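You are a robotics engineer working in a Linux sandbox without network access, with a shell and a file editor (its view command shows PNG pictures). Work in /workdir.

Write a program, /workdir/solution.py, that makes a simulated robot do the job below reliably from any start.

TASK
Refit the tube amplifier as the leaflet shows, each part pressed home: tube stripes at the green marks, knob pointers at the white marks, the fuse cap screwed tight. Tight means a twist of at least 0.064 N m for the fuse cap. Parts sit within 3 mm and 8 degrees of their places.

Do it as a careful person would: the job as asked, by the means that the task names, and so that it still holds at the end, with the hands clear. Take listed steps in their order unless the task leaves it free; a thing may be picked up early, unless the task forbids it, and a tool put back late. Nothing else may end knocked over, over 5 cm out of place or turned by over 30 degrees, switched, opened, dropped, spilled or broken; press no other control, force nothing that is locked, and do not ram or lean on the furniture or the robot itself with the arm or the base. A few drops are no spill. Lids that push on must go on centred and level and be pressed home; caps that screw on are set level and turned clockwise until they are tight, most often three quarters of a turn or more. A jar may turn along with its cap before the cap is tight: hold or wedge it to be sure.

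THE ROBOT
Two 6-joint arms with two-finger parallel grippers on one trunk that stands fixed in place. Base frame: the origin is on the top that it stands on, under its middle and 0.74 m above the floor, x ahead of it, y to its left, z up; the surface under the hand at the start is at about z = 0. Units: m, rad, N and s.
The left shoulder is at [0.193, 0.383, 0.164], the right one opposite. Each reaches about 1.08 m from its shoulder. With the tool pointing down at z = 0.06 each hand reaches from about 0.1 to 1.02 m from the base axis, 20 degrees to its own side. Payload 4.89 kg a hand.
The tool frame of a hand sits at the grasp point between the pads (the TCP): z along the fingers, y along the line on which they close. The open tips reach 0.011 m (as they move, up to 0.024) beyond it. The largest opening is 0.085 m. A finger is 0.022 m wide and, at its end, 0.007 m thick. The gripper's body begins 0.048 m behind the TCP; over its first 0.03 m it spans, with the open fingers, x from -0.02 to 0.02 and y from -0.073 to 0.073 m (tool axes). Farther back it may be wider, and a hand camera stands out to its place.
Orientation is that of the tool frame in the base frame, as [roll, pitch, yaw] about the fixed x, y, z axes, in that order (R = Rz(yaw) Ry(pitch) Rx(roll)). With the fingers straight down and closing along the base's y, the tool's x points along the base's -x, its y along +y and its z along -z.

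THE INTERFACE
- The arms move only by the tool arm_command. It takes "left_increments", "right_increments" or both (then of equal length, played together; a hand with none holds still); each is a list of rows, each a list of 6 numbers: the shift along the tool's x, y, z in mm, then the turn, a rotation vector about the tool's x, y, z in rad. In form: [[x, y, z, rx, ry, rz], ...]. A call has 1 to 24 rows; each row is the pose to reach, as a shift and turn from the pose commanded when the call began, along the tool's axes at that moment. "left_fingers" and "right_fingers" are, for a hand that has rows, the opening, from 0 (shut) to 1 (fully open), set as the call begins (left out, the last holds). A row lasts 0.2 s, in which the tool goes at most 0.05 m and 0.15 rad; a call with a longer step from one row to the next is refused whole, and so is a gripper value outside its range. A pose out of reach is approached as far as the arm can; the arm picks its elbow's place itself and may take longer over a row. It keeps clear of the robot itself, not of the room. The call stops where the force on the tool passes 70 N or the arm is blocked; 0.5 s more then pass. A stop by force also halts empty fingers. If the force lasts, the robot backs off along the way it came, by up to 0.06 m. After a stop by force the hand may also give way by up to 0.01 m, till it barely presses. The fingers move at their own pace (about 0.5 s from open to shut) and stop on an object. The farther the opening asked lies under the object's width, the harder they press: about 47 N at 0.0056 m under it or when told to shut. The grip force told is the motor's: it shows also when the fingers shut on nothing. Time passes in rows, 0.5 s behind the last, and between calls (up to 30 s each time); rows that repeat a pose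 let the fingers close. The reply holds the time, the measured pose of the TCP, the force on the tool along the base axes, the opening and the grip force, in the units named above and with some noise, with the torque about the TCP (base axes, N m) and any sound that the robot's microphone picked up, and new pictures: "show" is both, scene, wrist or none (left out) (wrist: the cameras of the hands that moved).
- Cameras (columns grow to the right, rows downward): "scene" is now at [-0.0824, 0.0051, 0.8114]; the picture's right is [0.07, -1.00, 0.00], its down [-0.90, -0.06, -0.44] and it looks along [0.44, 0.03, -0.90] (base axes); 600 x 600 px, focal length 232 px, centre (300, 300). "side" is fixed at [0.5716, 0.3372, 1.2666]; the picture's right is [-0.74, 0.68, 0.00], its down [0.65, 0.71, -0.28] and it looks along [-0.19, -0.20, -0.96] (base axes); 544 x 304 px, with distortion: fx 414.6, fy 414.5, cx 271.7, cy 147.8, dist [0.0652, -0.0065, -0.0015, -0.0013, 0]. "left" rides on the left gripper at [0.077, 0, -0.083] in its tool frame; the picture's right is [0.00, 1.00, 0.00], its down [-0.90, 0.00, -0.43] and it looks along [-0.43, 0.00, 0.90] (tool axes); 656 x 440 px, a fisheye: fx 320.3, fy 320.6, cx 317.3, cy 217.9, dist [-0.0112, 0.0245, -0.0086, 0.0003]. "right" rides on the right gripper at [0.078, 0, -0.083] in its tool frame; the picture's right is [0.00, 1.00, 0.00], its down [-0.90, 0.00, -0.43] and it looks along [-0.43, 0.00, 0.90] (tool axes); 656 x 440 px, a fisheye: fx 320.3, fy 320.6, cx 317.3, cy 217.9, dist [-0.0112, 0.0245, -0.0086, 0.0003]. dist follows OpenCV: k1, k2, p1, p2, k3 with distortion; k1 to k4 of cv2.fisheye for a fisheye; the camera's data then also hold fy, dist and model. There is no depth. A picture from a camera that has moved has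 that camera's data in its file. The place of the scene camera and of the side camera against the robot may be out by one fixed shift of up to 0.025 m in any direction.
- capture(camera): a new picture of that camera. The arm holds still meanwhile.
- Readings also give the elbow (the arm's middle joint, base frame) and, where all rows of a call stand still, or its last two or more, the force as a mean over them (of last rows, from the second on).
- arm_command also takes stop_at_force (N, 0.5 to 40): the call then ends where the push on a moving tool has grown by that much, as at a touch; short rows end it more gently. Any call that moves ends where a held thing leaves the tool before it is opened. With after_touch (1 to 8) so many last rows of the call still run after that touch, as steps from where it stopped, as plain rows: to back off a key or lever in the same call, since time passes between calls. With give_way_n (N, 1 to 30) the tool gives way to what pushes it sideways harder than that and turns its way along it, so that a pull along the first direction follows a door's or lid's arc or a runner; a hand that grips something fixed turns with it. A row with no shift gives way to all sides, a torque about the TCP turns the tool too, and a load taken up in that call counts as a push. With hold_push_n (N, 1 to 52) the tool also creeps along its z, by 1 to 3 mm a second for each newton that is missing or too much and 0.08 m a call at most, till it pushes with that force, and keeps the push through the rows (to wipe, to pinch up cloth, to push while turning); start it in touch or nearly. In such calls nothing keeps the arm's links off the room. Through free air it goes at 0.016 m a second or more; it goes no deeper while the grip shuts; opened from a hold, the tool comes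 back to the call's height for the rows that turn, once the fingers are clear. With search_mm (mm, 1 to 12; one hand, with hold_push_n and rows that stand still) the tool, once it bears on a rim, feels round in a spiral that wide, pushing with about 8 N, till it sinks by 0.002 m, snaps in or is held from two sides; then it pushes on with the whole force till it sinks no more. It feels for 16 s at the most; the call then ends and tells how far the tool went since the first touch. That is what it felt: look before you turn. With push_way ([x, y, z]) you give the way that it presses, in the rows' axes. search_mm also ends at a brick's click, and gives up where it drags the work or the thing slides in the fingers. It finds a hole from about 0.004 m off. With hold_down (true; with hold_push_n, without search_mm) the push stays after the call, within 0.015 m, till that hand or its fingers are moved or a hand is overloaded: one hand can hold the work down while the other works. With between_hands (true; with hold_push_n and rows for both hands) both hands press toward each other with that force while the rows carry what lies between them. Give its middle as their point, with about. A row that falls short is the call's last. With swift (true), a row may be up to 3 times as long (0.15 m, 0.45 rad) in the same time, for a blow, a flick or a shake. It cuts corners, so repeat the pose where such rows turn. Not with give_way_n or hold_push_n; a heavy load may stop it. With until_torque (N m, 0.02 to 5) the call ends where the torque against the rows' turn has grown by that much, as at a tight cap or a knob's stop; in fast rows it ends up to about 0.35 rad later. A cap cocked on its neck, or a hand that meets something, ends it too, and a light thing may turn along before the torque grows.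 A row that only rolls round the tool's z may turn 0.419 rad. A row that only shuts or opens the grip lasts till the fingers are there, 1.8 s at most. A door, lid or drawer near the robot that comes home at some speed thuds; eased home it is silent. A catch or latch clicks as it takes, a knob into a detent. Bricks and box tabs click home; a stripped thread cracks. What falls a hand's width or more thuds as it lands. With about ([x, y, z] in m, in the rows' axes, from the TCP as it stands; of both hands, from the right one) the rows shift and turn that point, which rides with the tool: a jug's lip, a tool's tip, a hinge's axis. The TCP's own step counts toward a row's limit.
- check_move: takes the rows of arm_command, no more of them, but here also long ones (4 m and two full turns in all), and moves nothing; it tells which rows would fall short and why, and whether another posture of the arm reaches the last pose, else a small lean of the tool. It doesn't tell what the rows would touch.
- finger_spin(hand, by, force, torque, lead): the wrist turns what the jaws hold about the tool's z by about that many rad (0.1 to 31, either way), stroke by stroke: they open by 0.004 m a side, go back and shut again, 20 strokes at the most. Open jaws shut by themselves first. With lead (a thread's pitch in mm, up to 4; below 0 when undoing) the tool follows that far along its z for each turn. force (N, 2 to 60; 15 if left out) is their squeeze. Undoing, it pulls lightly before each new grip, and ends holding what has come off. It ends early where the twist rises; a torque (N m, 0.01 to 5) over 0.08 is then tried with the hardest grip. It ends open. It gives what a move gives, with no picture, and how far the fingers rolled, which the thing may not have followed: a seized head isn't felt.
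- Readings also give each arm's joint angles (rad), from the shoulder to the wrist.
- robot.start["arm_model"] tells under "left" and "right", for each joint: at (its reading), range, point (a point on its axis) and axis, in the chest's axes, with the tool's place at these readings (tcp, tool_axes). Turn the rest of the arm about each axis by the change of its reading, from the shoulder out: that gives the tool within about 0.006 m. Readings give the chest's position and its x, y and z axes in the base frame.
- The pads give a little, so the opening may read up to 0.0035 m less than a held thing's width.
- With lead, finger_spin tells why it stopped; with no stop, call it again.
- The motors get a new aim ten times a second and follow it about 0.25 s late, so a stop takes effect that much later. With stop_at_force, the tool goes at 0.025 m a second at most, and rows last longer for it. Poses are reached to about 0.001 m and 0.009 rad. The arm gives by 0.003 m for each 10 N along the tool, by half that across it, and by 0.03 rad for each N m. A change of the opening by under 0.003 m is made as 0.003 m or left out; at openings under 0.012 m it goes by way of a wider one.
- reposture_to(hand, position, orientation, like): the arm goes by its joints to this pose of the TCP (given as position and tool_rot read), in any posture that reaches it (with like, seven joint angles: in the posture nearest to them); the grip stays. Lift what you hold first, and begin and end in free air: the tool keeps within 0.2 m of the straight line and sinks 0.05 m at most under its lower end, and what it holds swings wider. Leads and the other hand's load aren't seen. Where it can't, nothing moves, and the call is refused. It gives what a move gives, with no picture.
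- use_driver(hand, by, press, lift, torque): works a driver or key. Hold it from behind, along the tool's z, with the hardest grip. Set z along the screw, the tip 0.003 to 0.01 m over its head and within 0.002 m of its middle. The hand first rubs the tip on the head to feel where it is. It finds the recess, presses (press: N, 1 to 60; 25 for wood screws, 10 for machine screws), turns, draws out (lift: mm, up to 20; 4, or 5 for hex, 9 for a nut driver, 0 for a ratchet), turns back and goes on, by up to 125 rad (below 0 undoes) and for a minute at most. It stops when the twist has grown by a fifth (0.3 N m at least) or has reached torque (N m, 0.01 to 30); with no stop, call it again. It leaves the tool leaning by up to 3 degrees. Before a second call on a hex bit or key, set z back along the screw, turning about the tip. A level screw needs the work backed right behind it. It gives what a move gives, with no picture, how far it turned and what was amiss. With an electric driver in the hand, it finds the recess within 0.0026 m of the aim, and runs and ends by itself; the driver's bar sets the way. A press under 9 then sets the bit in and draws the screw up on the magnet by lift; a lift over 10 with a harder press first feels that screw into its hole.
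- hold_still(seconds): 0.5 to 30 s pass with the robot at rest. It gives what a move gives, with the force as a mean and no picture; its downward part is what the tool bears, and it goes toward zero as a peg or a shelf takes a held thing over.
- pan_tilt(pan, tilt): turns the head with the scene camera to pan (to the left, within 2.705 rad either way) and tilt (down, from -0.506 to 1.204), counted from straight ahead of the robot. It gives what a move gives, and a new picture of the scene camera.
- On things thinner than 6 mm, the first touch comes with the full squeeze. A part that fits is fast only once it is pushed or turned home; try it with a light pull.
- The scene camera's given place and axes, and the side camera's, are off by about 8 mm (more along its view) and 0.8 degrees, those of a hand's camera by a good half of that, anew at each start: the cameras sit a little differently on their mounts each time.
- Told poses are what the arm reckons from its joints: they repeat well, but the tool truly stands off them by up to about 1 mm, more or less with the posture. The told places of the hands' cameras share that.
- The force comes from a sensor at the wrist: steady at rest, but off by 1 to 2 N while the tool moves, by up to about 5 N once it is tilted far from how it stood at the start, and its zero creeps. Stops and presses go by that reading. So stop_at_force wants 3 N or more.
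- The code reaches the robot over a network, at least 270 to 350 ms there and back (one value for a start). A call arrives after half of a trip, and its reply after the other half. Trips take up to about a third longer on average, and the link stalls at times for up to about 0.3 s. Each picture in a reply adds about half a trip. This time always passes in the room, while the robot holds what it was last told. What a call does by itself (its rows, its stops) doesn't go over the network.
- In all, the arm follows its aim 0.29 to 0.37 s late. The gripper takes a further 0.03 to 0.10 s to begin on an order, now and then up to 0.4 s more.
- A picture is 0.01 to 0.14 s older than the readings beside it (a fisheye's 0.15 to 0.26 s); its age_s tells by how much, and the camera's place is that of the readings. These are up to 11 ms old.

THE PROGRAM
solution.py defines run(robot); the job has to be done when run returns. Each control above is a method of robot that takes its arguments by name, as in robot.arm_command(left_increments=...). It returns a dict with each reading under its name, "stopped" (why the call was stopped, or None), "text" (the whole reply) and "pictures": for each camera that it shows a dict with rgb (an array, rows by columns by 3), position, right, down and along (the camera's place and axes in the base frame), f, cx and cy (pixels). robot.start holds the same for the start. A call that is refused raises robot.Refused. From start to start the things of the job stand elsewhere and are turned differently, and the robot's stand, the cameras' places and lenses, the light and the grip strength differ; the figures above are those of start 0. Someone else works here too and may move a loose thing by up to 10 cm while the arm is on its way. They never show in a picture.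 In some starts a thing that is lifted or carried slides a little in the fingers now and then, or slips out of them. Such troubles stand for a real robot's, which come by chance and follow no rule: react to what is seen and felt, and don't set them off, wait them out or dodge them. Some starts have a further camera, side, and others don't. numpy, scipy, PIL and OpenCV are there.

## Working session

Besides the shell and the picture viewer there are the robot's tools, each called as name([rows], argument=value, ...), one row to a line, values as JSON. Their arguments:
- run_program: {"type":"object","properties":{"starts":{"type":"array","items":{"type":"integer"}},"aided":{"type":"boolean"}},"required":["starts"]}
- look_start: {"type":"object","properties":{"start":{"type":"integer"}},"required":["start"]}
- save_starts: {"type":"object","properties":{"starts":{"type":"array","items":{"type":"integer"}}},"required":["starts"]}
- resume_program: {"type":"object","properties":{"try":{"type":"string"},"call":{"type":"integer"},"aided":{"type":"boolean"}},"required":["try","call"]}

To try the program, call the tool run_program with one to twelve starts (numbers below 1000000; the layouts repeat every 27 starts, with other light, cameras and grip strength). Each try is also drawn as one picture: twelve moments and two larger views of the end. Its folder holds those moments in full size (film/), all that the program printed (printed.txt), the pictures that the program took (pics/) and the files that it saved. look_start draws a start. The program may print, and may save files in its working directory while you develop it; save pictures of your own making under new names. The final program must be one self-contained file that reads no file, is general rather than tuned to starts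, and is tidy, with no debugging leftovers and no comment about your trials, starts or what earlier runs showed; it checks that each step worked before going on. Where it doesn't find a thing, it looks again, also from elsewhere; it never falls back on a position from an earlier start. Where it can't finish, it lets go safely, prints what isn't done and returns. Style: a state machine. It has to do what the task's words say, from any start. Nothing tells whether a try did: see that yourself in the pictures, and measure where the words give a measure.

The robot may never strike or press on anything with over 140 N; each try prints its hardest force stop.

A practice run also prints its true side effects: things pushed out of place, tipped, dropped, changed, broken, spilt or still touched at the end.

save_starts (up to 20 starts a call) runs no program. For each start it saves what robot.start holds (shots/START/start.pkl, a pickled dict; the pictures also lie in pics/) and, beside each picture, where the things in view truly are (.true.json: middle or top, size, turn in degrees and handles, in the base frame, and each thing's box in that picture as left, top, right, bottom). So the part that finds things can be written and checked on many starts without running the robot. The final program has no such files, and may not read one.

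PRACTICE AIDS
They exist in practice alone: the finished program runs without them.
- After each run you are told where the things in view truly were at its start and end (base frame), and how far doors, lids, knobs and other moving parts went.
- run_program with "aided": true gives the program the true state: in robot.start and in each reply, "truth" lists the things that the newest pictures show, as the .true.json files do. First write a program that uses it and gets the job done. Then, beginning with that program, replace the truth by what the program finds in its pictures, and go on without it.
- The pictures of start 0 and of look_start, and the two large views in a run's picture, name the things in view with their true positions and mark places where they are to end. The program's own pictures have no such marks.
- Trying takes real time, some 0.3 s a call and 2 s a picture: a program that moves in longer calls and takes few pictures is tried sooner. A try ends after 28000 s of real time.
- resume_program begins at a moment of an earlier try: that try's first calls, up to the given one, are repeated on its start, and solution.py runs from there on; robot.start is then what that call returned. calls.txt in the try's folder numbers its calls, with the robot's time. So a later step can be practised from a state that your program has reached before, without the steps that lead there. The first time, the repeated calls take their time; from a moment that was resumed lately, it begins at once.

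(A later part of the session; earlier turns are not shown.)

```bash
cd /workdir && ls && wc -l src/* && cat dev/build.sh
```

```text
__pycache__
bak
dev
pics
runs
shots
solution.py
src
start0
v
   145 src/a_geometry.py
   166 src/b_solids.py
   109 src/c_parts.py
   149 src/d_camera.py
   116 src/e_amp.py
   343 src/f_fit.py
   118 src/g_find.py
   154 src/h_bench.py
    91 src/i_room.py
   290 src/j_plan.py
   145 src/k_arms.py
   482 src/l_job.py
  2308 total
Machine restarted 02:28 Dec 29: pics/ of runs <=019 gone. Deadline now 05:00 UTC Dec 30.
Run 020 (aided 41,42,47,50,52,53,35,37): 7 done; 53: amp moved 3cm/7deg by something, knobs not fitted.
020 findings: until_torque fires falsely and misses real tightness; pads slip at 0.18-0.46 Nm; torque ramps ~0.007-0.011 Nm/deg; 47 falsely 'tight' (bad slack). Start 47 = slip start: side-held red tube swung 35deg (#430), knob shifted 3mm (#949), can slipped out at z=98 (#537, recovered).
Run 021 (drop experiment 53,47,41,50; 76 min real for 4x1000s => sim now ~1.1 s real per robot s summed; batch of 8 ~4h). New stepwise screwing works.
#!/bin/bash
# build.sh [final | extra python lines for the wrapper]
cd /workdir
if [ "$1" = final ]; then cat src/*.py > solution.py; else (cat src/*.py dev/hook.py; echo "$1") > solution.py; fi
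python -c "import ast;ast.parse(open('solution.py').read())"; python -m pyflakes solution.py 2>/dev/null | head; wc -l solution.py
```

```bash
cd /workdir && cat src/l_job*
```

```text
# ---------------------------------------------------------------- the job

# Where the right hand looks from in a survey, as TCP, heading in degrees and tilt; the left hand mirrors them.
# The first ones lie over the amplifier and serve to calibrate the camera.
SURVEY_VIEWS = [((0.36, -0.01, 0.26), 0, 0.2), ((0.5, -0.02, 0.36), 0, 0.0), ((0.45, -0.03, 0.33), 170, 0.1), ((0.36, 0.1, 0.29), 90, 0.15),
                ((0.35, -0.15, 0.3), 90, 0.15), ((0.26, -0.14, 0.3), 0, 0.15), ((0.12, 0.18, 0.28), 0, 0.1), ((0.2, -0.17, 0.3), 160, 0.15),
                ((0.36, -0.42, 0.32), 90, 0.2), ((0.52, -0.32, 0.33), 0, 0.1), ((0.31, -0.34, 0.32), 0, 0.2), ((0.4, -0.5, 0.32), -60, 0.2)]
CALIBRATION_VIEWS = 6
HOVER_Z = {**{kind: z + 0.012 for kind, z in MOUTH_Z.items()}, "shield can": 0.14, "fuse cap": 0.1}
# The push under which a part finds into its seat, how deep it then is at least, and the pushes that take it home.
LEAD_IN = {**dict.fromkeys(SEATS, 14), "capacitor": 25, "fuse": 6, "fuse cap": 6}
ENTERED = {**dict.fromkeys(SEATS, 4 * MM), "fuse cap": 3 * MM}
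GRIP_PUSHES, TOP_PUSHES = {**dict.fromkeys(SEATS, (25, 35)), "knob": (24,), "fuse": ()}, (38, 52)
# What is tried after one, two and three failures at a seat: a shift along the camera's heading, and a turn.
TRIMS = [(0.0, 0.0), (0.0, 0.0), (1.2 * MM, 0.07), (-1.2 * MM, -0.07)]
CERTAIN = 0.3
TIGHT_TWIST, LEAST_TURN, MOST_TURN = 0.1, 4.5, 25.0
FAILURES_PER_PICK, STEPS_PER_PART = 5, 150


class State(Enum):
    SURVEY = auto()
    CHOOSE = auto()
    INSPECT = auto()
    NUDGE = auto()
    PICK = auto()
    ASSESS = auto()
    PASS_OVER = auto()
    SET_DOWN = auto()
    ALIGN = auto()
    ENTER = auto()
    PRESS = auto()
    TAMP = auto()
    SCREW = auto()
    UNSCREW = auto()
    RELEASE = auto()
    RECOVER = auto()
    FINISH = auto()


class Job:
    """The state machine.  Each state is a method that does one step and returns the next state."""

    def __init__(self, robot):
        self.arms, self.bench = Arms(robot), Bench(None)
        self.planner = Planner(self.bench)
        self.random = np.random.default_rng(0)
        self.part, self.views, self.angles = None, [], []
        self.surveys = self.steps = self.failures = self.stalls = 0
        self.needs_survey = True

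    def run(self):
        state = State.CHOOSE
        while state is not State.FINISH and self.steps < STEPS_PER_PART:
            self.steps += 1
            state = self.step(state)
        self.finish()

    def step(self, state):
        try:
            return getattr(self, state.name.lower())()
        except Setback as setback:
            print(f"Setback: {setback}.")
            if isinstance(setback, OutOfReach):
                self.planner.avoid(setback.pose)
            self.needs_survey |= isinstance(setback, Dropped)
            self.failures += 1
            return State.RECOVER

    @property
    def kind(self):
        """The kind of part that the leaflet asks for next, or None."""
        return next((kind for kind, seats in SEATS.items() if (kind, seats[-1]) not in self.bench.fitted), None)

    @property
    def holder(self):
        return next((hand for hand in HANDS if self.arms.load[hand]), None)

    # ------------------------------------------------------------ moving about

    def rise(self, hand):
        pose = self.arms.pose(hand)
        lifted = self.planner.lifted(pose, self.arms.load[hand])
        if lifted is not pose and self.arms.line(lifted, 0.02):
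            raise Setback(f"the {hand} hand could not rise")

    def cross(self, hand, joints, opening=None):
        """Take an arm to a posture through free air."""
        arms = self.arms
        points = carried_points(max(arms.pose(hand).opening, opening or 0), arms.load[hand])
        route = find_route(hand, arms.joints(hand), joints, points, Obstacles(self.planner.solids() + arms.solids(other(hand))))
        if route is None:
            raise OutOfReach(poses_at(hand, joints)[0])
        arms.follow(hand, route, None if arms.load[hand] else opening)

    def rest(self, hand, postures):
        """Take an arm to the first of these postures, unless it is in one of them."""
        if all(np.abs(self.arms.joints(hand) - posture).max() > 0.1 for posture in postures):
            self.rise(hand)
            self.cross(hand, postures[0])

    def travel(self, goal, *beyond):
        """Take a hand to a pose: up out of the clutter, across and down.  The other arm makes way for it and the poses beyond."""
        if goal.joints is None:
            raise OutOfReach(goal)
        above = self.planner.lifted(goal, self.arms.load[goal.hand])
        self.rise(goal.hand)
        self.rest(other(goal.hand), list(self.planner.clear_rests(above, goal, *beyond)) or REST_POSTURES[-1:])
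        self.cross(goal.hand, above.joints, goal.opening)
        if above is not goal:
            self.arms.approach(goal)

    # ------------------------------------------------------------ looking

    def look_around(self, hand):
        views = []
        for place, angle, tilt in SURVEY_VIEWS:
            jitter = self.random.uniform(-1, 1, 4) * (0.03, 0.03, 0.01, 0.5) * (self.surveys > 1)
            pose = Pose(hand, (place + jitter[:3]) * MIRROR[hand], facing((np.radians(angle) + jitter[3]) * MIRROR[hand][1], tilt))
            if self.planner.can_reach(self.planner.obstacles(), pose):
                self.travel(pose)
                views.append(self.arms.look(hand))
        return views

    def calibrate(self, views):
        """Calibrate both cameras on the empty amplifier, and find it."""
        frames = []
        for hand, camera in self.arms.cameras.items():
            camera.mount, frame, count, scatter = calibrate(views[hand][:CALIBRATION_VIEWS], find_amplifier(views[hand][0]))
            if count < 20 or scatter > 0.5:
                raise Setback(f"the {hand} camera did not make out the amplifier")
            for view in views[hand]:
                view.set_mount(camera.mount)
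            camera.table_tint = table_tint(views[hand])
            frames.append(frame)
        self.bench.amplifier = Frame(np.mean([frame.origin for frame in frames], 0), np.mean([frame.angle for frame in frames]))

    def find_amplifier_again(self, views, least):
        """Refine the amplifier's frame by at least so many sightings of its landmarks.  If it was moved, go by its deck first."""
        known = self.bench.amplifier
        frame, count = locate(views, known, 6 * MM, known.origin)
        if count < least:
            frame = fit_plate(views, "deck", DECK_CORNERS, known, 0.06, 0.2)[0]
            frame, count = locate(views, frame, 8 * MM, frame.origin)
        if count >= least:
            self.bench.amplifier = frame

    def lose_track(self):
        """Note that the chosen part is not where it was thought to be."""
        self.bench.loose.remove(self.part)
        self.bench.mistakes.append(self.part)

    def sight(self, hand):
        """Look at the chosen part and refine its pose.  Returns whether it is still there; if not, look for it nearby."""
        bench, part, view = self.bench, self.part, self.arms.look(hand)
        seen = bench.refit(part, [view], 3 * MM, part.kind in TWO_ENDED and part.certainty < CERTAIN)
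        if seen.score < 0.55 * bench.least_score(seen):
            self.lose_track()
            bench.find_flat([view], TableMap([view], 0.015, bench.large_solids()), 2)
            self.needs_survey = bench.missing(part.kind) > 0
            return False
        self.views = (self.views if gap(seen.middle, part.middle) < 3 * MM else []) + [view]
        if len(self.views) > 1:
            seen = bench.refit(seen, self.views, MM)
        self.part = bench.loose[bench.loose.index(part)] = read_details(seen, view, bench.sight_of(part))
        return True

    def measure(self, hand, views):
        """Find out how a hand's load sits in its fingers.  Returns the load in the base frame."""
        pose = self.arms.pose(hand)
        part = fit_held(self.arms.carried(hand), pose, views)
        for view in views:
            part = read_details(part, view)
        self.arms.load[hand] = part.relative(pose)
        return part

    # ------------------------------------------------------------ working at a seat

    def placing(self, z):
        """The pose that holds the load over its seat, with its foot at this height."""
        shift, swing = TRIMS[self.stalls % len(TRIMS)]
        foot = self.bench.seat(self.kind, z) + shift * level(self.angles[0])
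        return placing(self.holder, self.arms.load[self.holder], foot, self.angles[0] + swing * (self.kind in MARK_HEADING))

    def depth(self):
        """How far the load's foot is below the mouth of its seat."""
        return self.bench.seat(self.kind, MOUTH_Z[self.kind])[2] - self.arms.carried(self.holder).at(0.0)[2]

    def regrip_cap(self, angle):
        """Take the cap on its holder anew, at this heading.  Returns the twist that the wrist reads while the fingers are open."""
        arms, hand = self.arms, self.holder
        cap = standing(self.kind, self.bench.seat(self.kind, 0.0), max(arms.carried(hand).at(0.0)[2], HOME_Z[self.kind]))
        arms.let_go(hand, RELEASE_SPARE)
        arms.line(top_grip(hand, cap, level(angle)))
        slack = arms.twist(hand)
        arms.grip(hand, cap)
        return slack

    def turn_cap(self, angle):
        """Turn the cap clockwise by this angle under a light push.  Returns the twist that the wrist then reads."""
        arms, hand = self.arms, self.holder
        arms.push(hand, 4, [arms.pose(hand).rolled(share * angle) for share in (0.5, 1.0)])
        return arms.twist(hand)

    def note_fitted(self, hand):
        self.bench.fitted.append((self.kind, self.bench.next_seat(self.kind)))
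        self.steps = 0
        self.planner.avoided.clear()
        self.rise(hand)

    # ------------------------------------------------------------ the states

    def survey(self):
        """Look over the whole table with both hands, and find the amplifier and the parts."""
        self.surveys += 1
        self.steps += 10
        views = {hand: self.look_around(hand) for hand in HANDS[::-1]}
        if self.bench.amplifier is None:
            self.calibrate(views)
        else:
            self.find_amplifier_again(views["left"] + views["right"], 6)
        self.bench.survey(views["left"] + views["right"])
        self.needs_survey = False
        return State.CHOOSE

    def choose(self):
        """Choose what is in the way on the amplifier, or else the part of the next kind that is easiest to grip."""
        bench = self.bench
        if self.kind is None:
            return State.FINISH
        parts = list(filter(bench.on_amplifier, bench.loose)) or [part for part in bench.loose if part.kind == self.kind]
        if self.needs_survey or not parts:
            return State.SURVEY
        self.part = cheapest([(1.0, part) for part in parts], lambda part: np.clip(self.planner.grip(part, part)[1] - 1, 0, 100))[0]
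        return State.INSPECT

    def inspect(self):
        """Look closely at the chosen part: where it is, where its mark points, and which end is its top."""
        kind, along, self.views = self.part.kind, heading(self.part.axis), []
        if self.part.is_upright:
            ways = [(0.0, -0.1)] + [(angle, -0.2) for angle in (2.1, -2.1) if kind in TUBES]
        elif kind in TUBES:
            ways = [(along + np.pi / 2, -0.55), (along - np.pi / 2, -0.55)]
        else:
            ways = [(along, -0.3), (along + np.pi, -0.3)]
        for angle, tilt in ways:
            if self.views and (self.part.mark is not None or self.part.certainty > CERTAIN):
                break
            pose = self.planner.viewpoint(self.part, angle, tilt, self.bench.sight_of(self.part))
            if pose is not None:
                self.travel(pose)
                if not self.sight(pose.hand):
                    return State.CHOOSE
        return State.PICK

    def nudge(self):
        """Push a part out of a gap where the fingers have no room, or else clear a neighbour away."""
        bench, part = self.bench, self.part
        push = None if part.is_upright else self.planner.nudge(part)
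        if push is None:
            for neighbour in sorted(bench.loose, key=lambda thing: gap(thing.middle, part.middle)):
                if neighbour is not part and gap(neighbour.middle, part.middle) < 0.15 and self.planner.grip(neighbour, neighbour)[0]:
                    self.part = neighbour
                    return State.INSPECT
            bench.mistakes.append(part)
            print(f"There is no way to grip the {part.kind}.")
            return State.SURVEY
        first, last, pushed = push
        self.travel(first, last)
        self.arms.line(last, 4 * MM, stop_at_force=6)
        reached = self.arms.pose(first.hand)
        self.arms.line(reached.shifted(6 * MM * unit(first.position - last.position)))
        self.part = bench.loose[bench.loose.index(part)] = replace(pushed, middle=pushed.middle + (reached.position - last.position) * (1, 1, 0))
        return State.INSPECT

    def pick(self):
        """Take a last look from just over the part, grip it and lift it."""
        planned = self.part
        grip = self.planner.grip(planned, planned)[0]
        if grip is None:
            return State.NUDGE
        self.travel(grip.backed(APPROACH), grip)
        if not self.sight(grip.hand):
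            return State.CHOOSE
        adjusted = following(grip, planned, self.part)
        if self.part.axis @ planned.axis < 0 or not adjusted.is_near(grip, 5 * MM):
            return State.PICK
        try:
            self.arms.approach(adjusted)
            self.arms.grip(grip.hand, self.part)
        except Setback:
            self.lose_track()
            self.planner.avoid(grip)
            self.needs_survey = True
            raise
        self.bench.loose.remove(self.part)
        self.failures = self.stalls = 0
        self.rise(grip.hand)
        return State.ASSESS

    def assess(self):
        """Decide by how the load sits whether it can go to its seat or has to be gripped anew."""
        hand = self.holder
        if hangs(self.arms.load[hand]):
            self.measure(hand, [self.arms.look(hand)])
        load = self.arms.load[hand]
        if load.kind != self.kind or self.failures >= FAILURES_PER_PICK:
            return State.SET_DOWN
        if not hangs(load):
            return State.PASS_OVER if can_take_over(load) else State.SET_DOWN
        if self.planner.seating(hand, load, self.planner.obstacles()):
            return State.ALIGN
        self.failures += 1
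        return State.PASS_OVER if load.kind in SIDE_GRIPS else State.SET_DOWN

    def pass_over(self):
        """Pass the load to the other hand: from a grip at its side to one at its top, or back."""
        arms, giver, taker = self.arms, self.holder, other(self.holder)
        meeting = self.planner.meeting(giver, arms.load[giver])
        if meeting is None:
            return State.SET_DOWN
        holding, grip = meeting
        if not arms.pose(giver).is_near(holding, 0.01):
            self.travel(holding)
        self.rise(taker)
        self.cross(taker, grip.backed(STAND_OFF).joints, grip.opening)
        expected = arms.carried(giver)
        part = self.measure(giver, [arms.look(giver), arms.look(taker)])
        if part.axis @ expected.axis < 0.98:
            return State.ASSESS
        if hangs(arms.load[giver]):
            grip = side_grip(taker, part, grip.axes[:, 2])
        else:
            grip = self.planner.taking(arms.pose(giver), part, part.marked_side if part.kind in TUBES else grip.axes[:, 0])
            if grip is None:
                return State.SET_DOWN
        self.cross(taker, grip.backed(STAND_OFF).joints, grip.opening)
        arms.approach(grip)
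        arms.grip(taker, part)
        arms.let_go(giver, SPARES[0])
        arms.line(arms.pose(giver).backed(STAND_OFF), 0.02)
        return State.ASSESS

    def set_down(self):
        """Put the load where it can be gripped in a better way."""
        arms, hand = self.arms, self.holder
        setting = self.planner.setting_down(hand, arms.load[hand])
        if setting is None:
            raise Setback(f"there is no place for the {arms.load[hand].kind}")
        pose, part = setting
        self.travel(pose.shifted(0.025 * Z), pose)
        arms.line(pose.shifted(-2 * MM * Z), 2 * MM, stop_at_force=5)
        self.bench.loose.append(part)
        self.planner.avoided.clear()
        arms.let_go(hand, SPARES[0])
        arms.line(arms.pose(hand).backed(APPROACH), 0.02)
        return State.CHOOSE

    def align(self):
        """Check where the amplifier stands, hold the load over its seat and measure both in the same picture."""
        arms, bench, hand = self.arms, self.bench, self.holder
        overview = self.planner.overview(hand, arms.load[hand])
        if overview:
            self.travel(overview)
            self.find_amplifier_again([arms.look(hand)], 2)
        self.angles = self.planner.seating(hand, arms.load[hand], self.planner.obstacles())
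        if not self.angles:
            return State.ASSESS
        self.travel(self.placing(HOVER_Z[self.kind]), self.placing(RELEASE_Z[self.kind]))
        view = arms.look(hand)
        bench.amplifier = locate([view], bench.amplifier, 3 * MM, bench.seat(self.kind, 0.0))[0]
        self.measure(hand, [view])
        self.angles = self.planner.seating(hand, arms.load[hand], self.planner.obstacles())
        return State.ENTER if self.angles else State.ASSESS

    def enter(self):
        """Lower the load till it bears on something.  One that touches early has slid down in the fingers."""
        arms, hand, kind = self.arms, self.holder, self.kind
        arms.snaps = 0
        arms.approach(self.placing(HOVER_Z[kind] - 4 * MM))
        if kind == "shield can":
            arms.approach(self.placing(MOUTH_Z[kind] + 8 * MM))
        arms.line(self.placing(RELEASE_Z[kind] - (0 if kind == "fuse" else 2 * MM)), 2 * MM, stop_at_force=5)
        if self.depth() < -MM:
            arms.load[hand].middle += self.depth() * arms.load[hand].axis
        return State.PRESS

    def press(self):
        """Press the load home, feeling for the way in if it rests on the rim."""
        arms, hand, kind = self.arms, self.holder, self.kind
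        if self.depth() < ENTERED[kind]:
            arms.push(hand, LEAD_IN[kind])
        if self.depth() < ENTERED[kind] and kind != "capacitor":
            arms.push(hand, max(LEAD_IN[kind], 8), search_mm=3)
        if self.depth() < ENTERED[kind] and not arms.snaps:
            self.stalls += 1
            raise Setback(f"the {kind} did not go into its seat")
        if kind == "fuse cap":
            return State.SCREW
        return State.RELEASE if arms.press(hand, GRIP_PUSHES[kind]) else State.TAMP

    def tamp(self):
        """Let the part go in its seat, press on its top with shut fingers, and feel whether it is home."""
        arms, hand, kind = self.arms, self.holder, self.kind
        top = self.bench.seat(kind, HOME_Z[kind] + SHAPES[kind].length)
        home = Pose(hand, top, frame_about(-Z, arms.pose(hand).axes[:, 0])).backed(finger_reach(0.0))
        arms.let_go(hand, RELEASE_SPARE)
        arms.line(home.shifted(0.028 * Z), 0.01)
        arms.set_fingers(hand, 0.0)
        arms.line(home.shifted(-6 * MM * Z), 2 * MM, stop_at_force=4)
        snapped = arms.press(hand, (5,) if kind == "fuse" else TOP_PUSHES)
        excess = arms.pose(hand).position[2] - home.position[2]
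        arms.line(home.shifted(0.028 * Z), 0.01)
        if snapped or -4 * MM < excess < 2 * MM:
            self.note_fitted(hand)
            return State.CHOOSE
        if excess > 0:
            self.bench.loose.append(standing(kind, top, HOME_Z[kind] + excess))
        self.needs_survey = excess < 0
        raise Setback(f"the {kind} is not home")

    def screw(self):
        """Turn the cap clockwise, step by step, till it takes the twist of a tight cap twice in a row.  One that binds too soon is cocked."""
        slacks, turned = [], 0.0
        while turned < MOST_TURN:
            slacks.append(self.regrip_cap(self.angles[0]))
            for step in -np.diff(self.angles):
                turned += step
                if all(self.turn_cap(angle) > np.median(slacks) + TIGHT_TWIST for angle in (step, 0.07)):
                    return State.RELEASE if turned > LEAST_TURN else State.UNSCREW
        return State.UNSCREW

    def unscrew(self):
        """Undo the cap till a light pull lifts it off.  If it stays fast, let it go and stop."""
        arms, hand = self.arms, self.holder
        for _ in range(int(MOST_TURN / np.ptp(self.angles))):
            if not arms.line(arms.pose(hand).shifted(0.015 * Z), 2 * MM, stop_at_force=4):
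                raise Setback("the fuse cap did not take the thread")
            self.regrip_cap(self.angles[-1])
            for step in np.diff(self.angles):
                self.turn_cap(step)
        arms.let_go(hand, RELEASE_SPARE)
        return State.FINISH

    def release(self):
        """Let the fitted part go and lift the hand clear of it."""
        hand = self.holder
        self.arms.let_go(hand, RELEASE_SPARE)
        self.note_fitted(hand)
        return State.CHOOSE

    def recover(self):
        """Get the hands clear after a setback, and go on from what they hold."""
        arms = self.arms
        for hand in HANDS:
            pose = arms.pose(hand)
            surroundings = Obstacles(self.planner.solids() + arms.solids(other(hand)))
            if not arms.load[hand] and surroundings.room(pose.points(20), 0.02) < 0.015 and pose.backed(APPROACH).joints is not None:
                arms.line(pose.backed(APPROACH), 0.02)
        if self.holder:
            self.rise(self.holder)
            return State.ASSESS
        return State.CHOOSE

    def finish(self):
        """Put down what is still held, take both arms away, and say what is not done."""
        for _ in range(3):
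            if self.holder:
                self.step(State.SET_DOWN)
        for hand in HANDS:
            try:
                self.rest(hand, REST_POSTURES)
            except Setback as setback:
                print(f"Setback: {setback}.")
        left = [kind for kind, seats in SEATS.items() for seat in seats if (kind, seat) not in self.bench.fitted]
        print(f"Not fitted: {', '.join(left)}." if left else "The amplifier is refitted.")


def run(robot):
    Job(robot).run()
```

```bash
cd /workdir && cat src/g_find.py src/h_bench.py src/c_parts.py
```

```text
# ---------------------------------------------------------------- finding things on the table

RACK_Z, RACK_HALF, RACK_PITCH = 0.02, 100, 0.066
LEAFLET_HALF, LEAFLET_DEPTH, LEAFLET_HEIGHT = 211, 150, 275
MAP_STEP = 2 * MM


def summits(values, least, apart, count):
    """The indices of the highest summits of a map, so many pixels apart."""
    values, found = values.astype(np.float32), []
    while len(found) < count and values.max() > least:
        found.append(np.unravel_index(values.argmax(), values.shape))
        cv2.circle(values, (int(found[-1][1]), int(found[-1][0])), int(apart), 0.0, -1)
    return found


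class TableMap:
    """What the views show on a level plane over the table, where these solids don't hide it."""

    def __init__(self, views, z, solids=()):
        self.points = table_points(z, MAP_STEP)
        self.sights = []
        for view in views:
            near = np.linalg.norm((self.points - view.place)[..., :2], axis=-1) < 1.2 * (view.place[2] - z)
            pixels = view.pixel(self.points[near])
            seen = view.read(view.without(view.open_pixels, [solid.skin() for solid in solids]), pixels) > 0.99
            near[near] = seen
            weight = (view.place[2] - z) ** 4 / ((self.points[near] - view.place) ** 2).sum(-1) ** 3
            self.sights.append((view, near, pixels[seen], weight))
        self.colours = {}

    @cached_property
    def covered(self):
        """One where no view sees the ground, zero where some view does or none looks."""
        least = np.full(self.points.shape[:2], 2, np.float32)
        for view, where, pixels, _ in self.sights:
            least[where] = np.minimum(least[where], view.read(cv2.blur(0.15 / (0.15 + view.ground), (3, 3)), pixels))
        return np.where(least > 1.5, 0, least)

    def colour(self, name):
        if name not in self.colours:
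            total, weights = np.zeros((2,) + self.points.shape[:2], np.float32)
            for view, where, pixels, weight in self.sights:
                total[where] += weight * view.read(view.likeness(name), pixels)
                weights[where] += weight
            self.colours[name] = total / (weights + 1e-6)
        return self.colours[name]

    def response(self, shape, axis, floor):
        """How well each place would suit a part with this axis: covered under it, bare around it, and of its colours."""
        z = self.points[0, 0, 2] - floor - shape.support(np.arcsin(axis[2]))
        patch = grid(z * Z, X, Y, *[shape.length / 2 * np.hypot(axis[0], axis[1]) + shape.radius + 10 * MM] * 2, MAP_STEP)
        height = patch @ axis
        inside = np.linalg.norm(patch - height[..., None] * axis, axis=-1) < shape.radius_at(height)
        apart = ndimage.distance_transform_edt(~inside)
        stretch = np.searchsorted(shape.heights, height) - 1
        zones = {name: inside & np.isin(stretch, [k for k, c in enumerate(shape.colours) if c == name])
                 for name in set(shape.colours) - {None, "dome", "mirror"}}
        zones = {name: zone for name, zone in zones.items() if zone.any()}
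        solid, ring = sum(zones.values()), (apart > 1) & (apart < 4.5)
        total = cv2.filter2D(self.covered, -1, solid / solid.sum() - ring / ring.sum())
        return total + sum(cv2.filter2D(self.colour(name), -1, zone / zone.sum()) for name, zone in zones.items()) / len(zones)

    def guesses(self, kind, axes, floor, allowed, count):
        """The likeliest poses of a part of this kind, the best first."""
        shape = SHAPES[kind]
        responses = np.array([self.response(shape, axis, floor) for axis in axes])
        indices = summits(responses.max(0) * allowed, 0.4, 1.6 * shape.radius / MAP_STEP, count)
        return [Part(kind, at_height(self.points[index], floor + shape.support(np.arcsin(axis[2]))), axis)
                for index in indices for axis in [axes[responses[:, index[0], index[1]].argmax()]]]


def cap_guesses(views, allowed, count):
    """The likeliest places of a standing fuse cap: a red dot in a black ring."""
    shape = SHAPES["fuse cap"]
    table = TableMap(views, shape.length)
    radius = np.linalg.norm(grid(np.zeros(3), X, Y, 16 * MM, 16 * MM, MAP_STEP), axis=-1) / MM
    dot, ring, around = (zone / zone.sum() for zone in (radius < 4.5, (radius > 6) & (radius < 10), radius > 10))
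    response = cv2.filter2D(table.colour("red"), -1, dot - 2 * around) + 0.5 * cv2.filter2D(table.colour("black"), -1, ring)
    return [Part("fuse cap", at_height(table.points[index], shape.length / 2), Z) for index in summits(response * allowed, 0.3, 10, count)]


def lying_axes(kind, rise):
    angles = np.radians(np.arange(0, 360 if kind in TUBES or rise else 180, 12.0))
    return level(angles) * np.cos(rise) + Z * np.sin(rise)


def find_table(views):
    """Masks of the map: the whole table top, and where it is bare."""
    bare = cv2.blur(np.minimum(TableMap(views, 0.0).colour("table"), 1), (5, 5)) > 0.45
    patches = ndimage.label(cv2.morphologyEx(bare.astype(np.uint8), cv2.MORPH_OPEN, np.ones((15, 15))))[0]
    sizes = np.bincount(patches.ravel())
    large = (patches > 0) & (sizes[patches] > 0.03 * sizes[1:].max())
    corners = cv2.boxPoints(cv2.minAreaRect(cv2.findNonZero(large.astype(np.uint8))))
    top = cv2.fillConvexPoly(np.zeros(bare.shape, np.uint8), corners.astype(np.int32), 1)
    return cv2.erode(top, np.ones((21, 21))) > 0, bare


def read_map(mask, point):
    column, row = np.round((point - TABLE.middle + TABLE.half)[:2] / MAP_STEP).astype(int)
    return 0 <= row < mask.shape[0] and 0 <= column < mask.shape[1] and mask[row, column]


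def find_rack(views):
    table = TableMap(views, RACK_Z)
    wood = cv2.blur(np.minimum(table.colour("wood"), 1), (int(2 * RACK_HALF * MM / MAP_STEP),) * 2, borderType=cv2.BORDER_CONSTANT)
    guess = Frame(at_height(table.points[np.unravel_index(wood.argmax(), wood.shape)], 0.0), 0.0)
    corners = [(x * RACK_HALF, y * RACK_HALF, RACK_Z / MM) for x, y in ((-1, -1), (1, -1), (1, 1), (-1, 1))]
    return fit_plate(views, "wood", corners, guess, 0.015, 0.35)


def find_leaflet(views, amplifier):
    corners = [(0, -LEAFLET_HALF, 0), (0, LEAFLET_HALF, 0), (LEAFLET_DEPTH, LEAFLET_HALF, LEAFLET_HEIGHT),
               (LEAFLET_DEPTH, -LEAFLET_HALF, LEAFLET_HEIGHT)]
    guesses = [Frame(amplifier([behind, 0, 0]), amplifier.angle) for behind in (0.14, 0.24)]
    return max((fit_plate(views, "paper", corners, guess, 0.05, 0.1) for guess in guesses), key=lambda found: found[1])


# ---------------------------------------------------------------- the bench

LYING = TUBES + ("capacitor", "shield can")
LEAST_SCORE = {"brown tube": 0.35, "black tube": 0.39, "red tube": 0.37, "capacitor": 0.45, "shield can": 0.37,
               "fuse": 0.1, "fuse cap": 0.38, "knob": 0.37}
LEAST_SCORE_IN_RACK = {"brown tube": 0.29, "black tube": 0.19, "red tube": 0.28}
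RACK_FLOOR = {"fuse": 0.004, **dict.fromkeys(TUBES, 0.006)}


def standing(kind, place, floor):
    return Part(kind, at_height(place, floor + SHAPES[kind].length / 2), Z)


class Bench:
    """Where the fixtures stand, and which parts lie loose or are fitted."""

    def __init__(self, amplifier):
        self.amplifier, self.rack, self.leaflet = amplifier, None, None
        self.top = self.bare = None
        self.loose, self.fitted, self.mistakes = [], [], []

    def large_solids(self):
        amplifier, leaflet = self.amplifier, self.leaflet
        lean = np.arctan2(LEAFLET_DEPTH, LEAFLET_HEIGHT)
        board = Box(leaflet(np.array([LEAFLET_DEPTH / 2 + 4, 0, LEAFLET_HEIGHT / 2]) * MM), turn(Z, leaflet.angle) @ turn(Y, lean),
                    np.array([5, LEAFLET_HALF, np.hypot(LEAFLET_DEPTH, LEAFLET_HEIGHT) / 2 + 4]) * MM)
        back = leaflet.box((LEAFLET_DEPTH / 2, -LEAFLET_HALF, 0), (LEAFLET_DEPTH + 50, LEAFLET_HALF + 5, LEAFLET_HEIGHT / 2))
        transformers = [amplifier.box((48, side * 97, 57), (102, side * 163, 117)) for side in (-1, 1)]
        return [amplifier.box((-117, -166, 0), (108, 166, 57)), board, back] + transformers

    def rack_solid(self):
        return self.rack.box((-RACK_HALF, -RACK_HALF, 0), (RACK_HALF, RACK_HALF, RACK_Z / MM))

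    def fittings(self):
        """The sockets, clamps, shafts and the fuse holder."""
        sizes = {"brown tube": (17, SOCKET_Z), "black tube": (17, SOCKET_Z), "red tube": (17, SOCKET_Z),
                 "capacitor": (18, CLAMP_Z), "fuse": (8.5, HOLDER_Z), "knob": (5, SHAFT_Z)}
        return [Cylinder(self.amplifier([x * MM, y * MM, DECK_Z]), self.amplifier([x * MM, y * MM, top]), radius * MM)
                for kind, (radius, top) in sizes.items() for x, y in SEATS[kind]]

    def fitted_parts(self):
        return [standing(kind, self.amplifier([x * MM, y * MM, 0]), HOME_Z[kind]) for kind, (x, y) in self.fitted]

    def solids(self, leave_out=None):
        parts = [solid for part in self.loose + self.fitted_parts() if part is not leave_out for solid in part.solids()]
        return self.large_solids() + [self.rack_solid()] + self.fittings() + POST + parts

    @property
    def in_sight(self):
        return clear_of(self.large_solids() + [self.rack_solid()])

    def sight_of(self, part):
        """A test like in_sight for the points of a loose part, which the other parts may hide as well."""
        others = [solid for thing in self.loose + self.fitted_parts() if thing is not part and gap(thing.middle, part.middle) < 0.2
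                  for solid in thing.solids()]
        return clear_of(self.large_solids() + [self.rack_solid()] + others)

    def in_rack(self, part):
        return part.is_upright and np.abs(self.rack.local(part.middle)[:2]).max() < RACK_HALF * MM and part.kind in RACK_FLOOR

    def free_holes(self):
        holes = [self.rack([x * RACK_PITCH, y * RACK_PITCH, 0]) for x, y in product((-1, 0, 1), repeat=2)]
        return [hole for hole in holes if all(gap(hole, part.middle) > 0.02 for part in self.loose)]

    def on_amplifier(self, part):
        return part.middle[2] > DECK_Z and self.large_solids()[0].distance(at_height(part.middle, DECK_Z / 2)) < 0

    def next_seat(self, kind):
        return SEATS[kind][sum(fitted == kind for fitted, _ in self.fitted)]

    def seat(self, kind, z):
        """The point at this height over the next free seat of a kind."""
        return self.amplifier([*np.multiply(self.next_seat(kind), MM), z])

    def missing(self, kind):
        return len(SEATS[kind]) - sum(part.kind == kind for part in self.loose + self.fitted_parts())

    def least_score(self, part):
        """How well a part has to fit the views of a survey to be believed."""
        return (LEAST_SCORE_IN_RACK if part.kind in TUBES and self.in_rack(part) else LEAST_SCORE)[part.kind]

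    def is_possible(self, part):
        """Whether a part is over the table and in nothing else."""
        core = np.array([part.at(share * part.shape.length) for share in (0.3, 0.5, 0.7)])
        return read_map(self.top, part.middle) and all(solid.distance(core).min() > 0.4 * part.shape.radius for solid in self.solids())

    def refutations(self, part):
        """How often a closer look has shown that there is no such part at this place."""
        return sum(wrong.kind == part.kind and gap(wrong.middle, part.middle) < 0.01 for wrong in self.mistakes)

    def accept(self, candidates):
        """Add the best of these fits, as far as parts of their kinds are missing."""
        for part in sorted(candidates, key=lambda part: self.refutations(part) + self.least_score(part) - part.score):
            if part.score > self.least_score(part) and self.missing(part.kind) and self.is_possible(part):
                self.loose.append(part)

    def find_in_rack(self, views):
        """Add the tubes and the fuse that stand in the rack's holes."""
        self.accept([fit_upright(standing(kind, hole, RACK_FLOOR[kind]), views, MM, self.in_sight)
                     for hole in self.free_holes() for kind in TUBES if self.missing(kind)])
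        holes = self.free_holes()
        if self.missing("fuse") and holes:
            table = TableMap(views, RACK_Z)
            wood = [table.colour("wood")[np.linalg.norm((table.points - hole)[..., :2], axis=-1) < 9 * MM].mean() for hole in holes]
            self.loose.append(standing("fuse", holes[np.argmax(wood)], RACK_FLOOR["fuse"]))

    def unclaimed(self, table):
        """The places of a map that lie over the table top and in nothing known."""
        return self.top & np.all([solid.distance(table.points) > 4 * MM for solid in self.solids()], 0)

    def find_flat(self, views, table, spare):
        """Add parts that stand or lie flat on the table, from so many more guesses than there are parts missing."""
        allowed, fits = self.unclaimed(table), []
        for kind in filter(self.missing, SEATS):
            count = self.missing(kind) + spare
            if kind in LYING:
                guesses = table.guesses(kind, lying_axes(kind, SHAPES[kind].resting_rise), 0.0, allowed, count)
                fits += [fit_resting(guess, views, 4 * MM, self.in_sight) for guess in guesses]
            elif kind != "fuse":
                guesses = table.guesses(kind, [Z], 0.0, allowed, count) if kind == "knob" else cap_guesses(views, allowed, count)
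                fits += [fit_upright(guess, views, 3 * MM, self.in_sight) for guess in guesses]
        self.accept(fits)

    def find_leaning(self, views):
        table = TableMap(views, 0.028, self.large_solids())
        allowed = self.unclaimed(table)
        self.accept([fit_resting(guess, views, 5 * MM, self.in_sight, lean=0.2)
                     for kind in filter(self.missing, LYING) for rise in (-0.7, -0.3, 0.3, 0.7)
                     for guess in table.guesses(kind, lying_axes(kind, rise), 0.0, allowed, 2)])

    def refit(self, part, views, reach, either_way=False):
        """A loose part, fitted anew to these views, if asked also with its ends swapped."""
        in_sight, lean = self.sight_of(part), 0.004 + 0.2 * abs(part.axis[2])
        if part.is_upright:
            freedom, doubt, best = upright, (MM, MM), fit_upright(part, views, reach, in_sight)
        else:
            fits = [fit_resting(way, views, reach, in_sight, lean) for way in ([part, part.reversed()] if either_way else [part])]
            freedom, doubt, best = resting, (MM, MM, 0.03, lean), max(fits, key=lambda found: found.score)
        unmoved = replace(part if part.axis @ best.axis > 0 else part.reversed(), score=best.score)
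        return best_polished([best, unmoved], views, freedom, np.array(doubt), in_sight)

    def survey(self, views):
        """Find the rack, the leaflet and all loose parts anew."""
        self.rack, self.leaflet = find_rack(views)[0], find_leaflet(views, self.amplifier)[0]
        self.top, self.bare = find_table(views)
        self.loose = []
        self.find_in_rack(views)
        table = TableMap(views, 0.015, self.large_solids())
        for spare in (2, 6):
            self.find_flat(views, table, spare)
        if any(map(self.missing, LYING)):
            self.find_leaning(views)


# ---------------------------------------------------------------- the parts

class Shape:
    """A body of revolution with a colour that tells it from the others.

    Its outline runs from foot to top as (height, radius, colour from there on), in mm."""

    def __init__(self, telling, outline):
        self.telling = telling
        self.length = outline[-1][0] * MM
        self.heights = np.array([row[0] for row in outline]) * MM - self.length / 2
        self.radii = np.array([row[1] for row in outline]) * MM
        self.colours = [row[2] for row in outline[:-1]]
        self.radius = self.radii.max()
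        self.corners = np.stack([self.radii, 0 * self.radii, self.heights], -1)
        self.slopes = unit(np.diff(self.corners, axis=0))
        self.normals = np.cross(Y, self.slopes)

    def radius_at(self, height):
        return np.interp(height, self.heights, self.radii, left=0.0, right=0.0)

    def support(self, rise):
        """The height of the middle over what the part rests on, when its axis rises by this angle."""
        rise = np.asarray(rise)[..., None]
        return (self.radii * np.abs(np.cos(rise)) - self.heights * np.sin(rise)).max(-1)

    @property
    def resting_rise(self):
        rises = np.radians(np.arange(-10, 10, 0.25))
        return rises[np.argmin(self.support(rises))]


def tube(colour, base, glass, dome):
    pins = [(0, 0, None), (0, 4, None), (2, 10, None), (14, 10, colour), (14, base[1], colour)]
    return Shape(colour, pins + [(*corner, "glass") for corner in [base] + glass] + [(*corner, "dome") for corner in dome] + [(dome[-1][0], 0, None)])


SHAPES = {
    "brown tube": tube("brown", (34, 16.4), [(35.3, 15.2), (66, 20.8), (76.5, 21.9), (94, 15.9)], [(107.9, 13.6), (115, 10.3), (117, 5)]),
    "black tube": tube("black", (30.5, 15.5), [(32, 15.1)], [(87.9, 14.7), (94.8, 11.2), (97.3, 5)]),
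    "red tube": tube("red", (27.4, 14.3), [(28.6, 13.5)], [(63.6, 12.7), (69.4, 9.9), (71.3, 4.5)]),
    "capacitor": Shape("blue", [(0, 0, "blue"), (0, 13.4, "blue"), (1, 14.4, "blue"), (59, 14.4, "blue"), (60, 13.4, "blue"), (61.2, 11.5, None), (61.2, 0, None)]),
    "shield can": Shape("metal", [(0, 0, None), (0, 18.2, "metal"), (0, 19, "metal"), (76, 19, "metal"), (81.6, 17, "mirror"), (81.6, 7.8, None), (81.6, 0, None)]),
    "fuse": Shape("metal", [(0, 0, "metal"), (0, 3.0, "metal"), (32, 3.0, "metal"), (32, 0, None)]),
    "fuse cap": Shape("red", [(0, 0, "black"), (0, 9.6, "black"), (26.3, 9.6, "black"), (26.3, 5, "red"), (26.3, 0, None)]),
    "knob": Shape("cream", [(0, 0, "cream"), (0, 14.6, "cream"), (1.5, 14.6, "cream"), (4, 11.2, "cream"), (19, 10.2, "cream"), (19, 0, None)]),
}


@dataclass(eq=False)
class Part:
    """A part with its middle and its axis from foot to top.

    mark is the way that its stripe or pointer faces, once seen; blank lists the ways in which it was not found;
    certainty sums up how clearly its ends were told apart."""
    kind: str
    middle: np.ndarray
    axis: np.ndarray
    mark: np.ndarray = None
    blank: np.ndarray = field(default_factory=lambda: np.zeros((0, 3)))
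    certainty: float = 0.0
    score: float = 0.0

    @property
    def shape(self):
        return SHAPES[self.kind]

    def at(self, height):
        """The point of the axis at this height over the foot."""
        return self.middle + (height - self.shape.length / 2) * self.axis

    @property
    def is_upright(self):
        return self.axis[2] > 0.95

    @property
    def marked_side(self):
        """The way that the mark faces, or else the side that has been looked at least."""
        if self.mark is not None:
            return self.mark
        sides = level(np.radians(np.arange(0, 360, 10))) @ frame_about(self.axis).T
        return sides[np.exp(5 * sides @ self.blank.T).sum(1).argmin()]

    def reversed(self):
        return replace(self, axis=-self.axis, certainty=-self.certainty)

    def moved(self, pose):
        """The part in the base frame, when it is given in the frame of a tool with this pose."""
        return replace(self, middle=pose(self.middle), axis=pose.axes @ self.axis, blank=self.blank @ pose.axes.T,
                       mark=None if self.mark is None else pose.axes @ self.mark)

    def relative(self, pose):
        """The part in the frame of a tool with this pose."""
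        return self.moved(Pose(pose.hand, -pose.axes.T @ pose.position, pose.axes.T))

    def solids(self):
        s = self.shape
        return [Cylinder(self.middle + a * self.axis, self.middle + b * self.axis, max(r, t))
                for a, b, r, t in zip(s.heights, s.heights[1:], s.radii, s.radii[1:]) if b - a > 2.5 * MM]


def grip_width(load):
    """How wide the pads stand when they hold a part that lies so in the tool's frame."""
    heights = np.linspace(-0.5, 0.5, 60) * load.shape.length
    x, _, z = (load.middle + heights[:, None] * load.axis).T
    outside = np.maximum(np.abs(x) - 11 * MM, np.abs(z - 4.5 * MM) - 18 * MM)
    return 2 * load.shape.radius_at(heights[outside <= max(outside.min(), 0)]).max()
```

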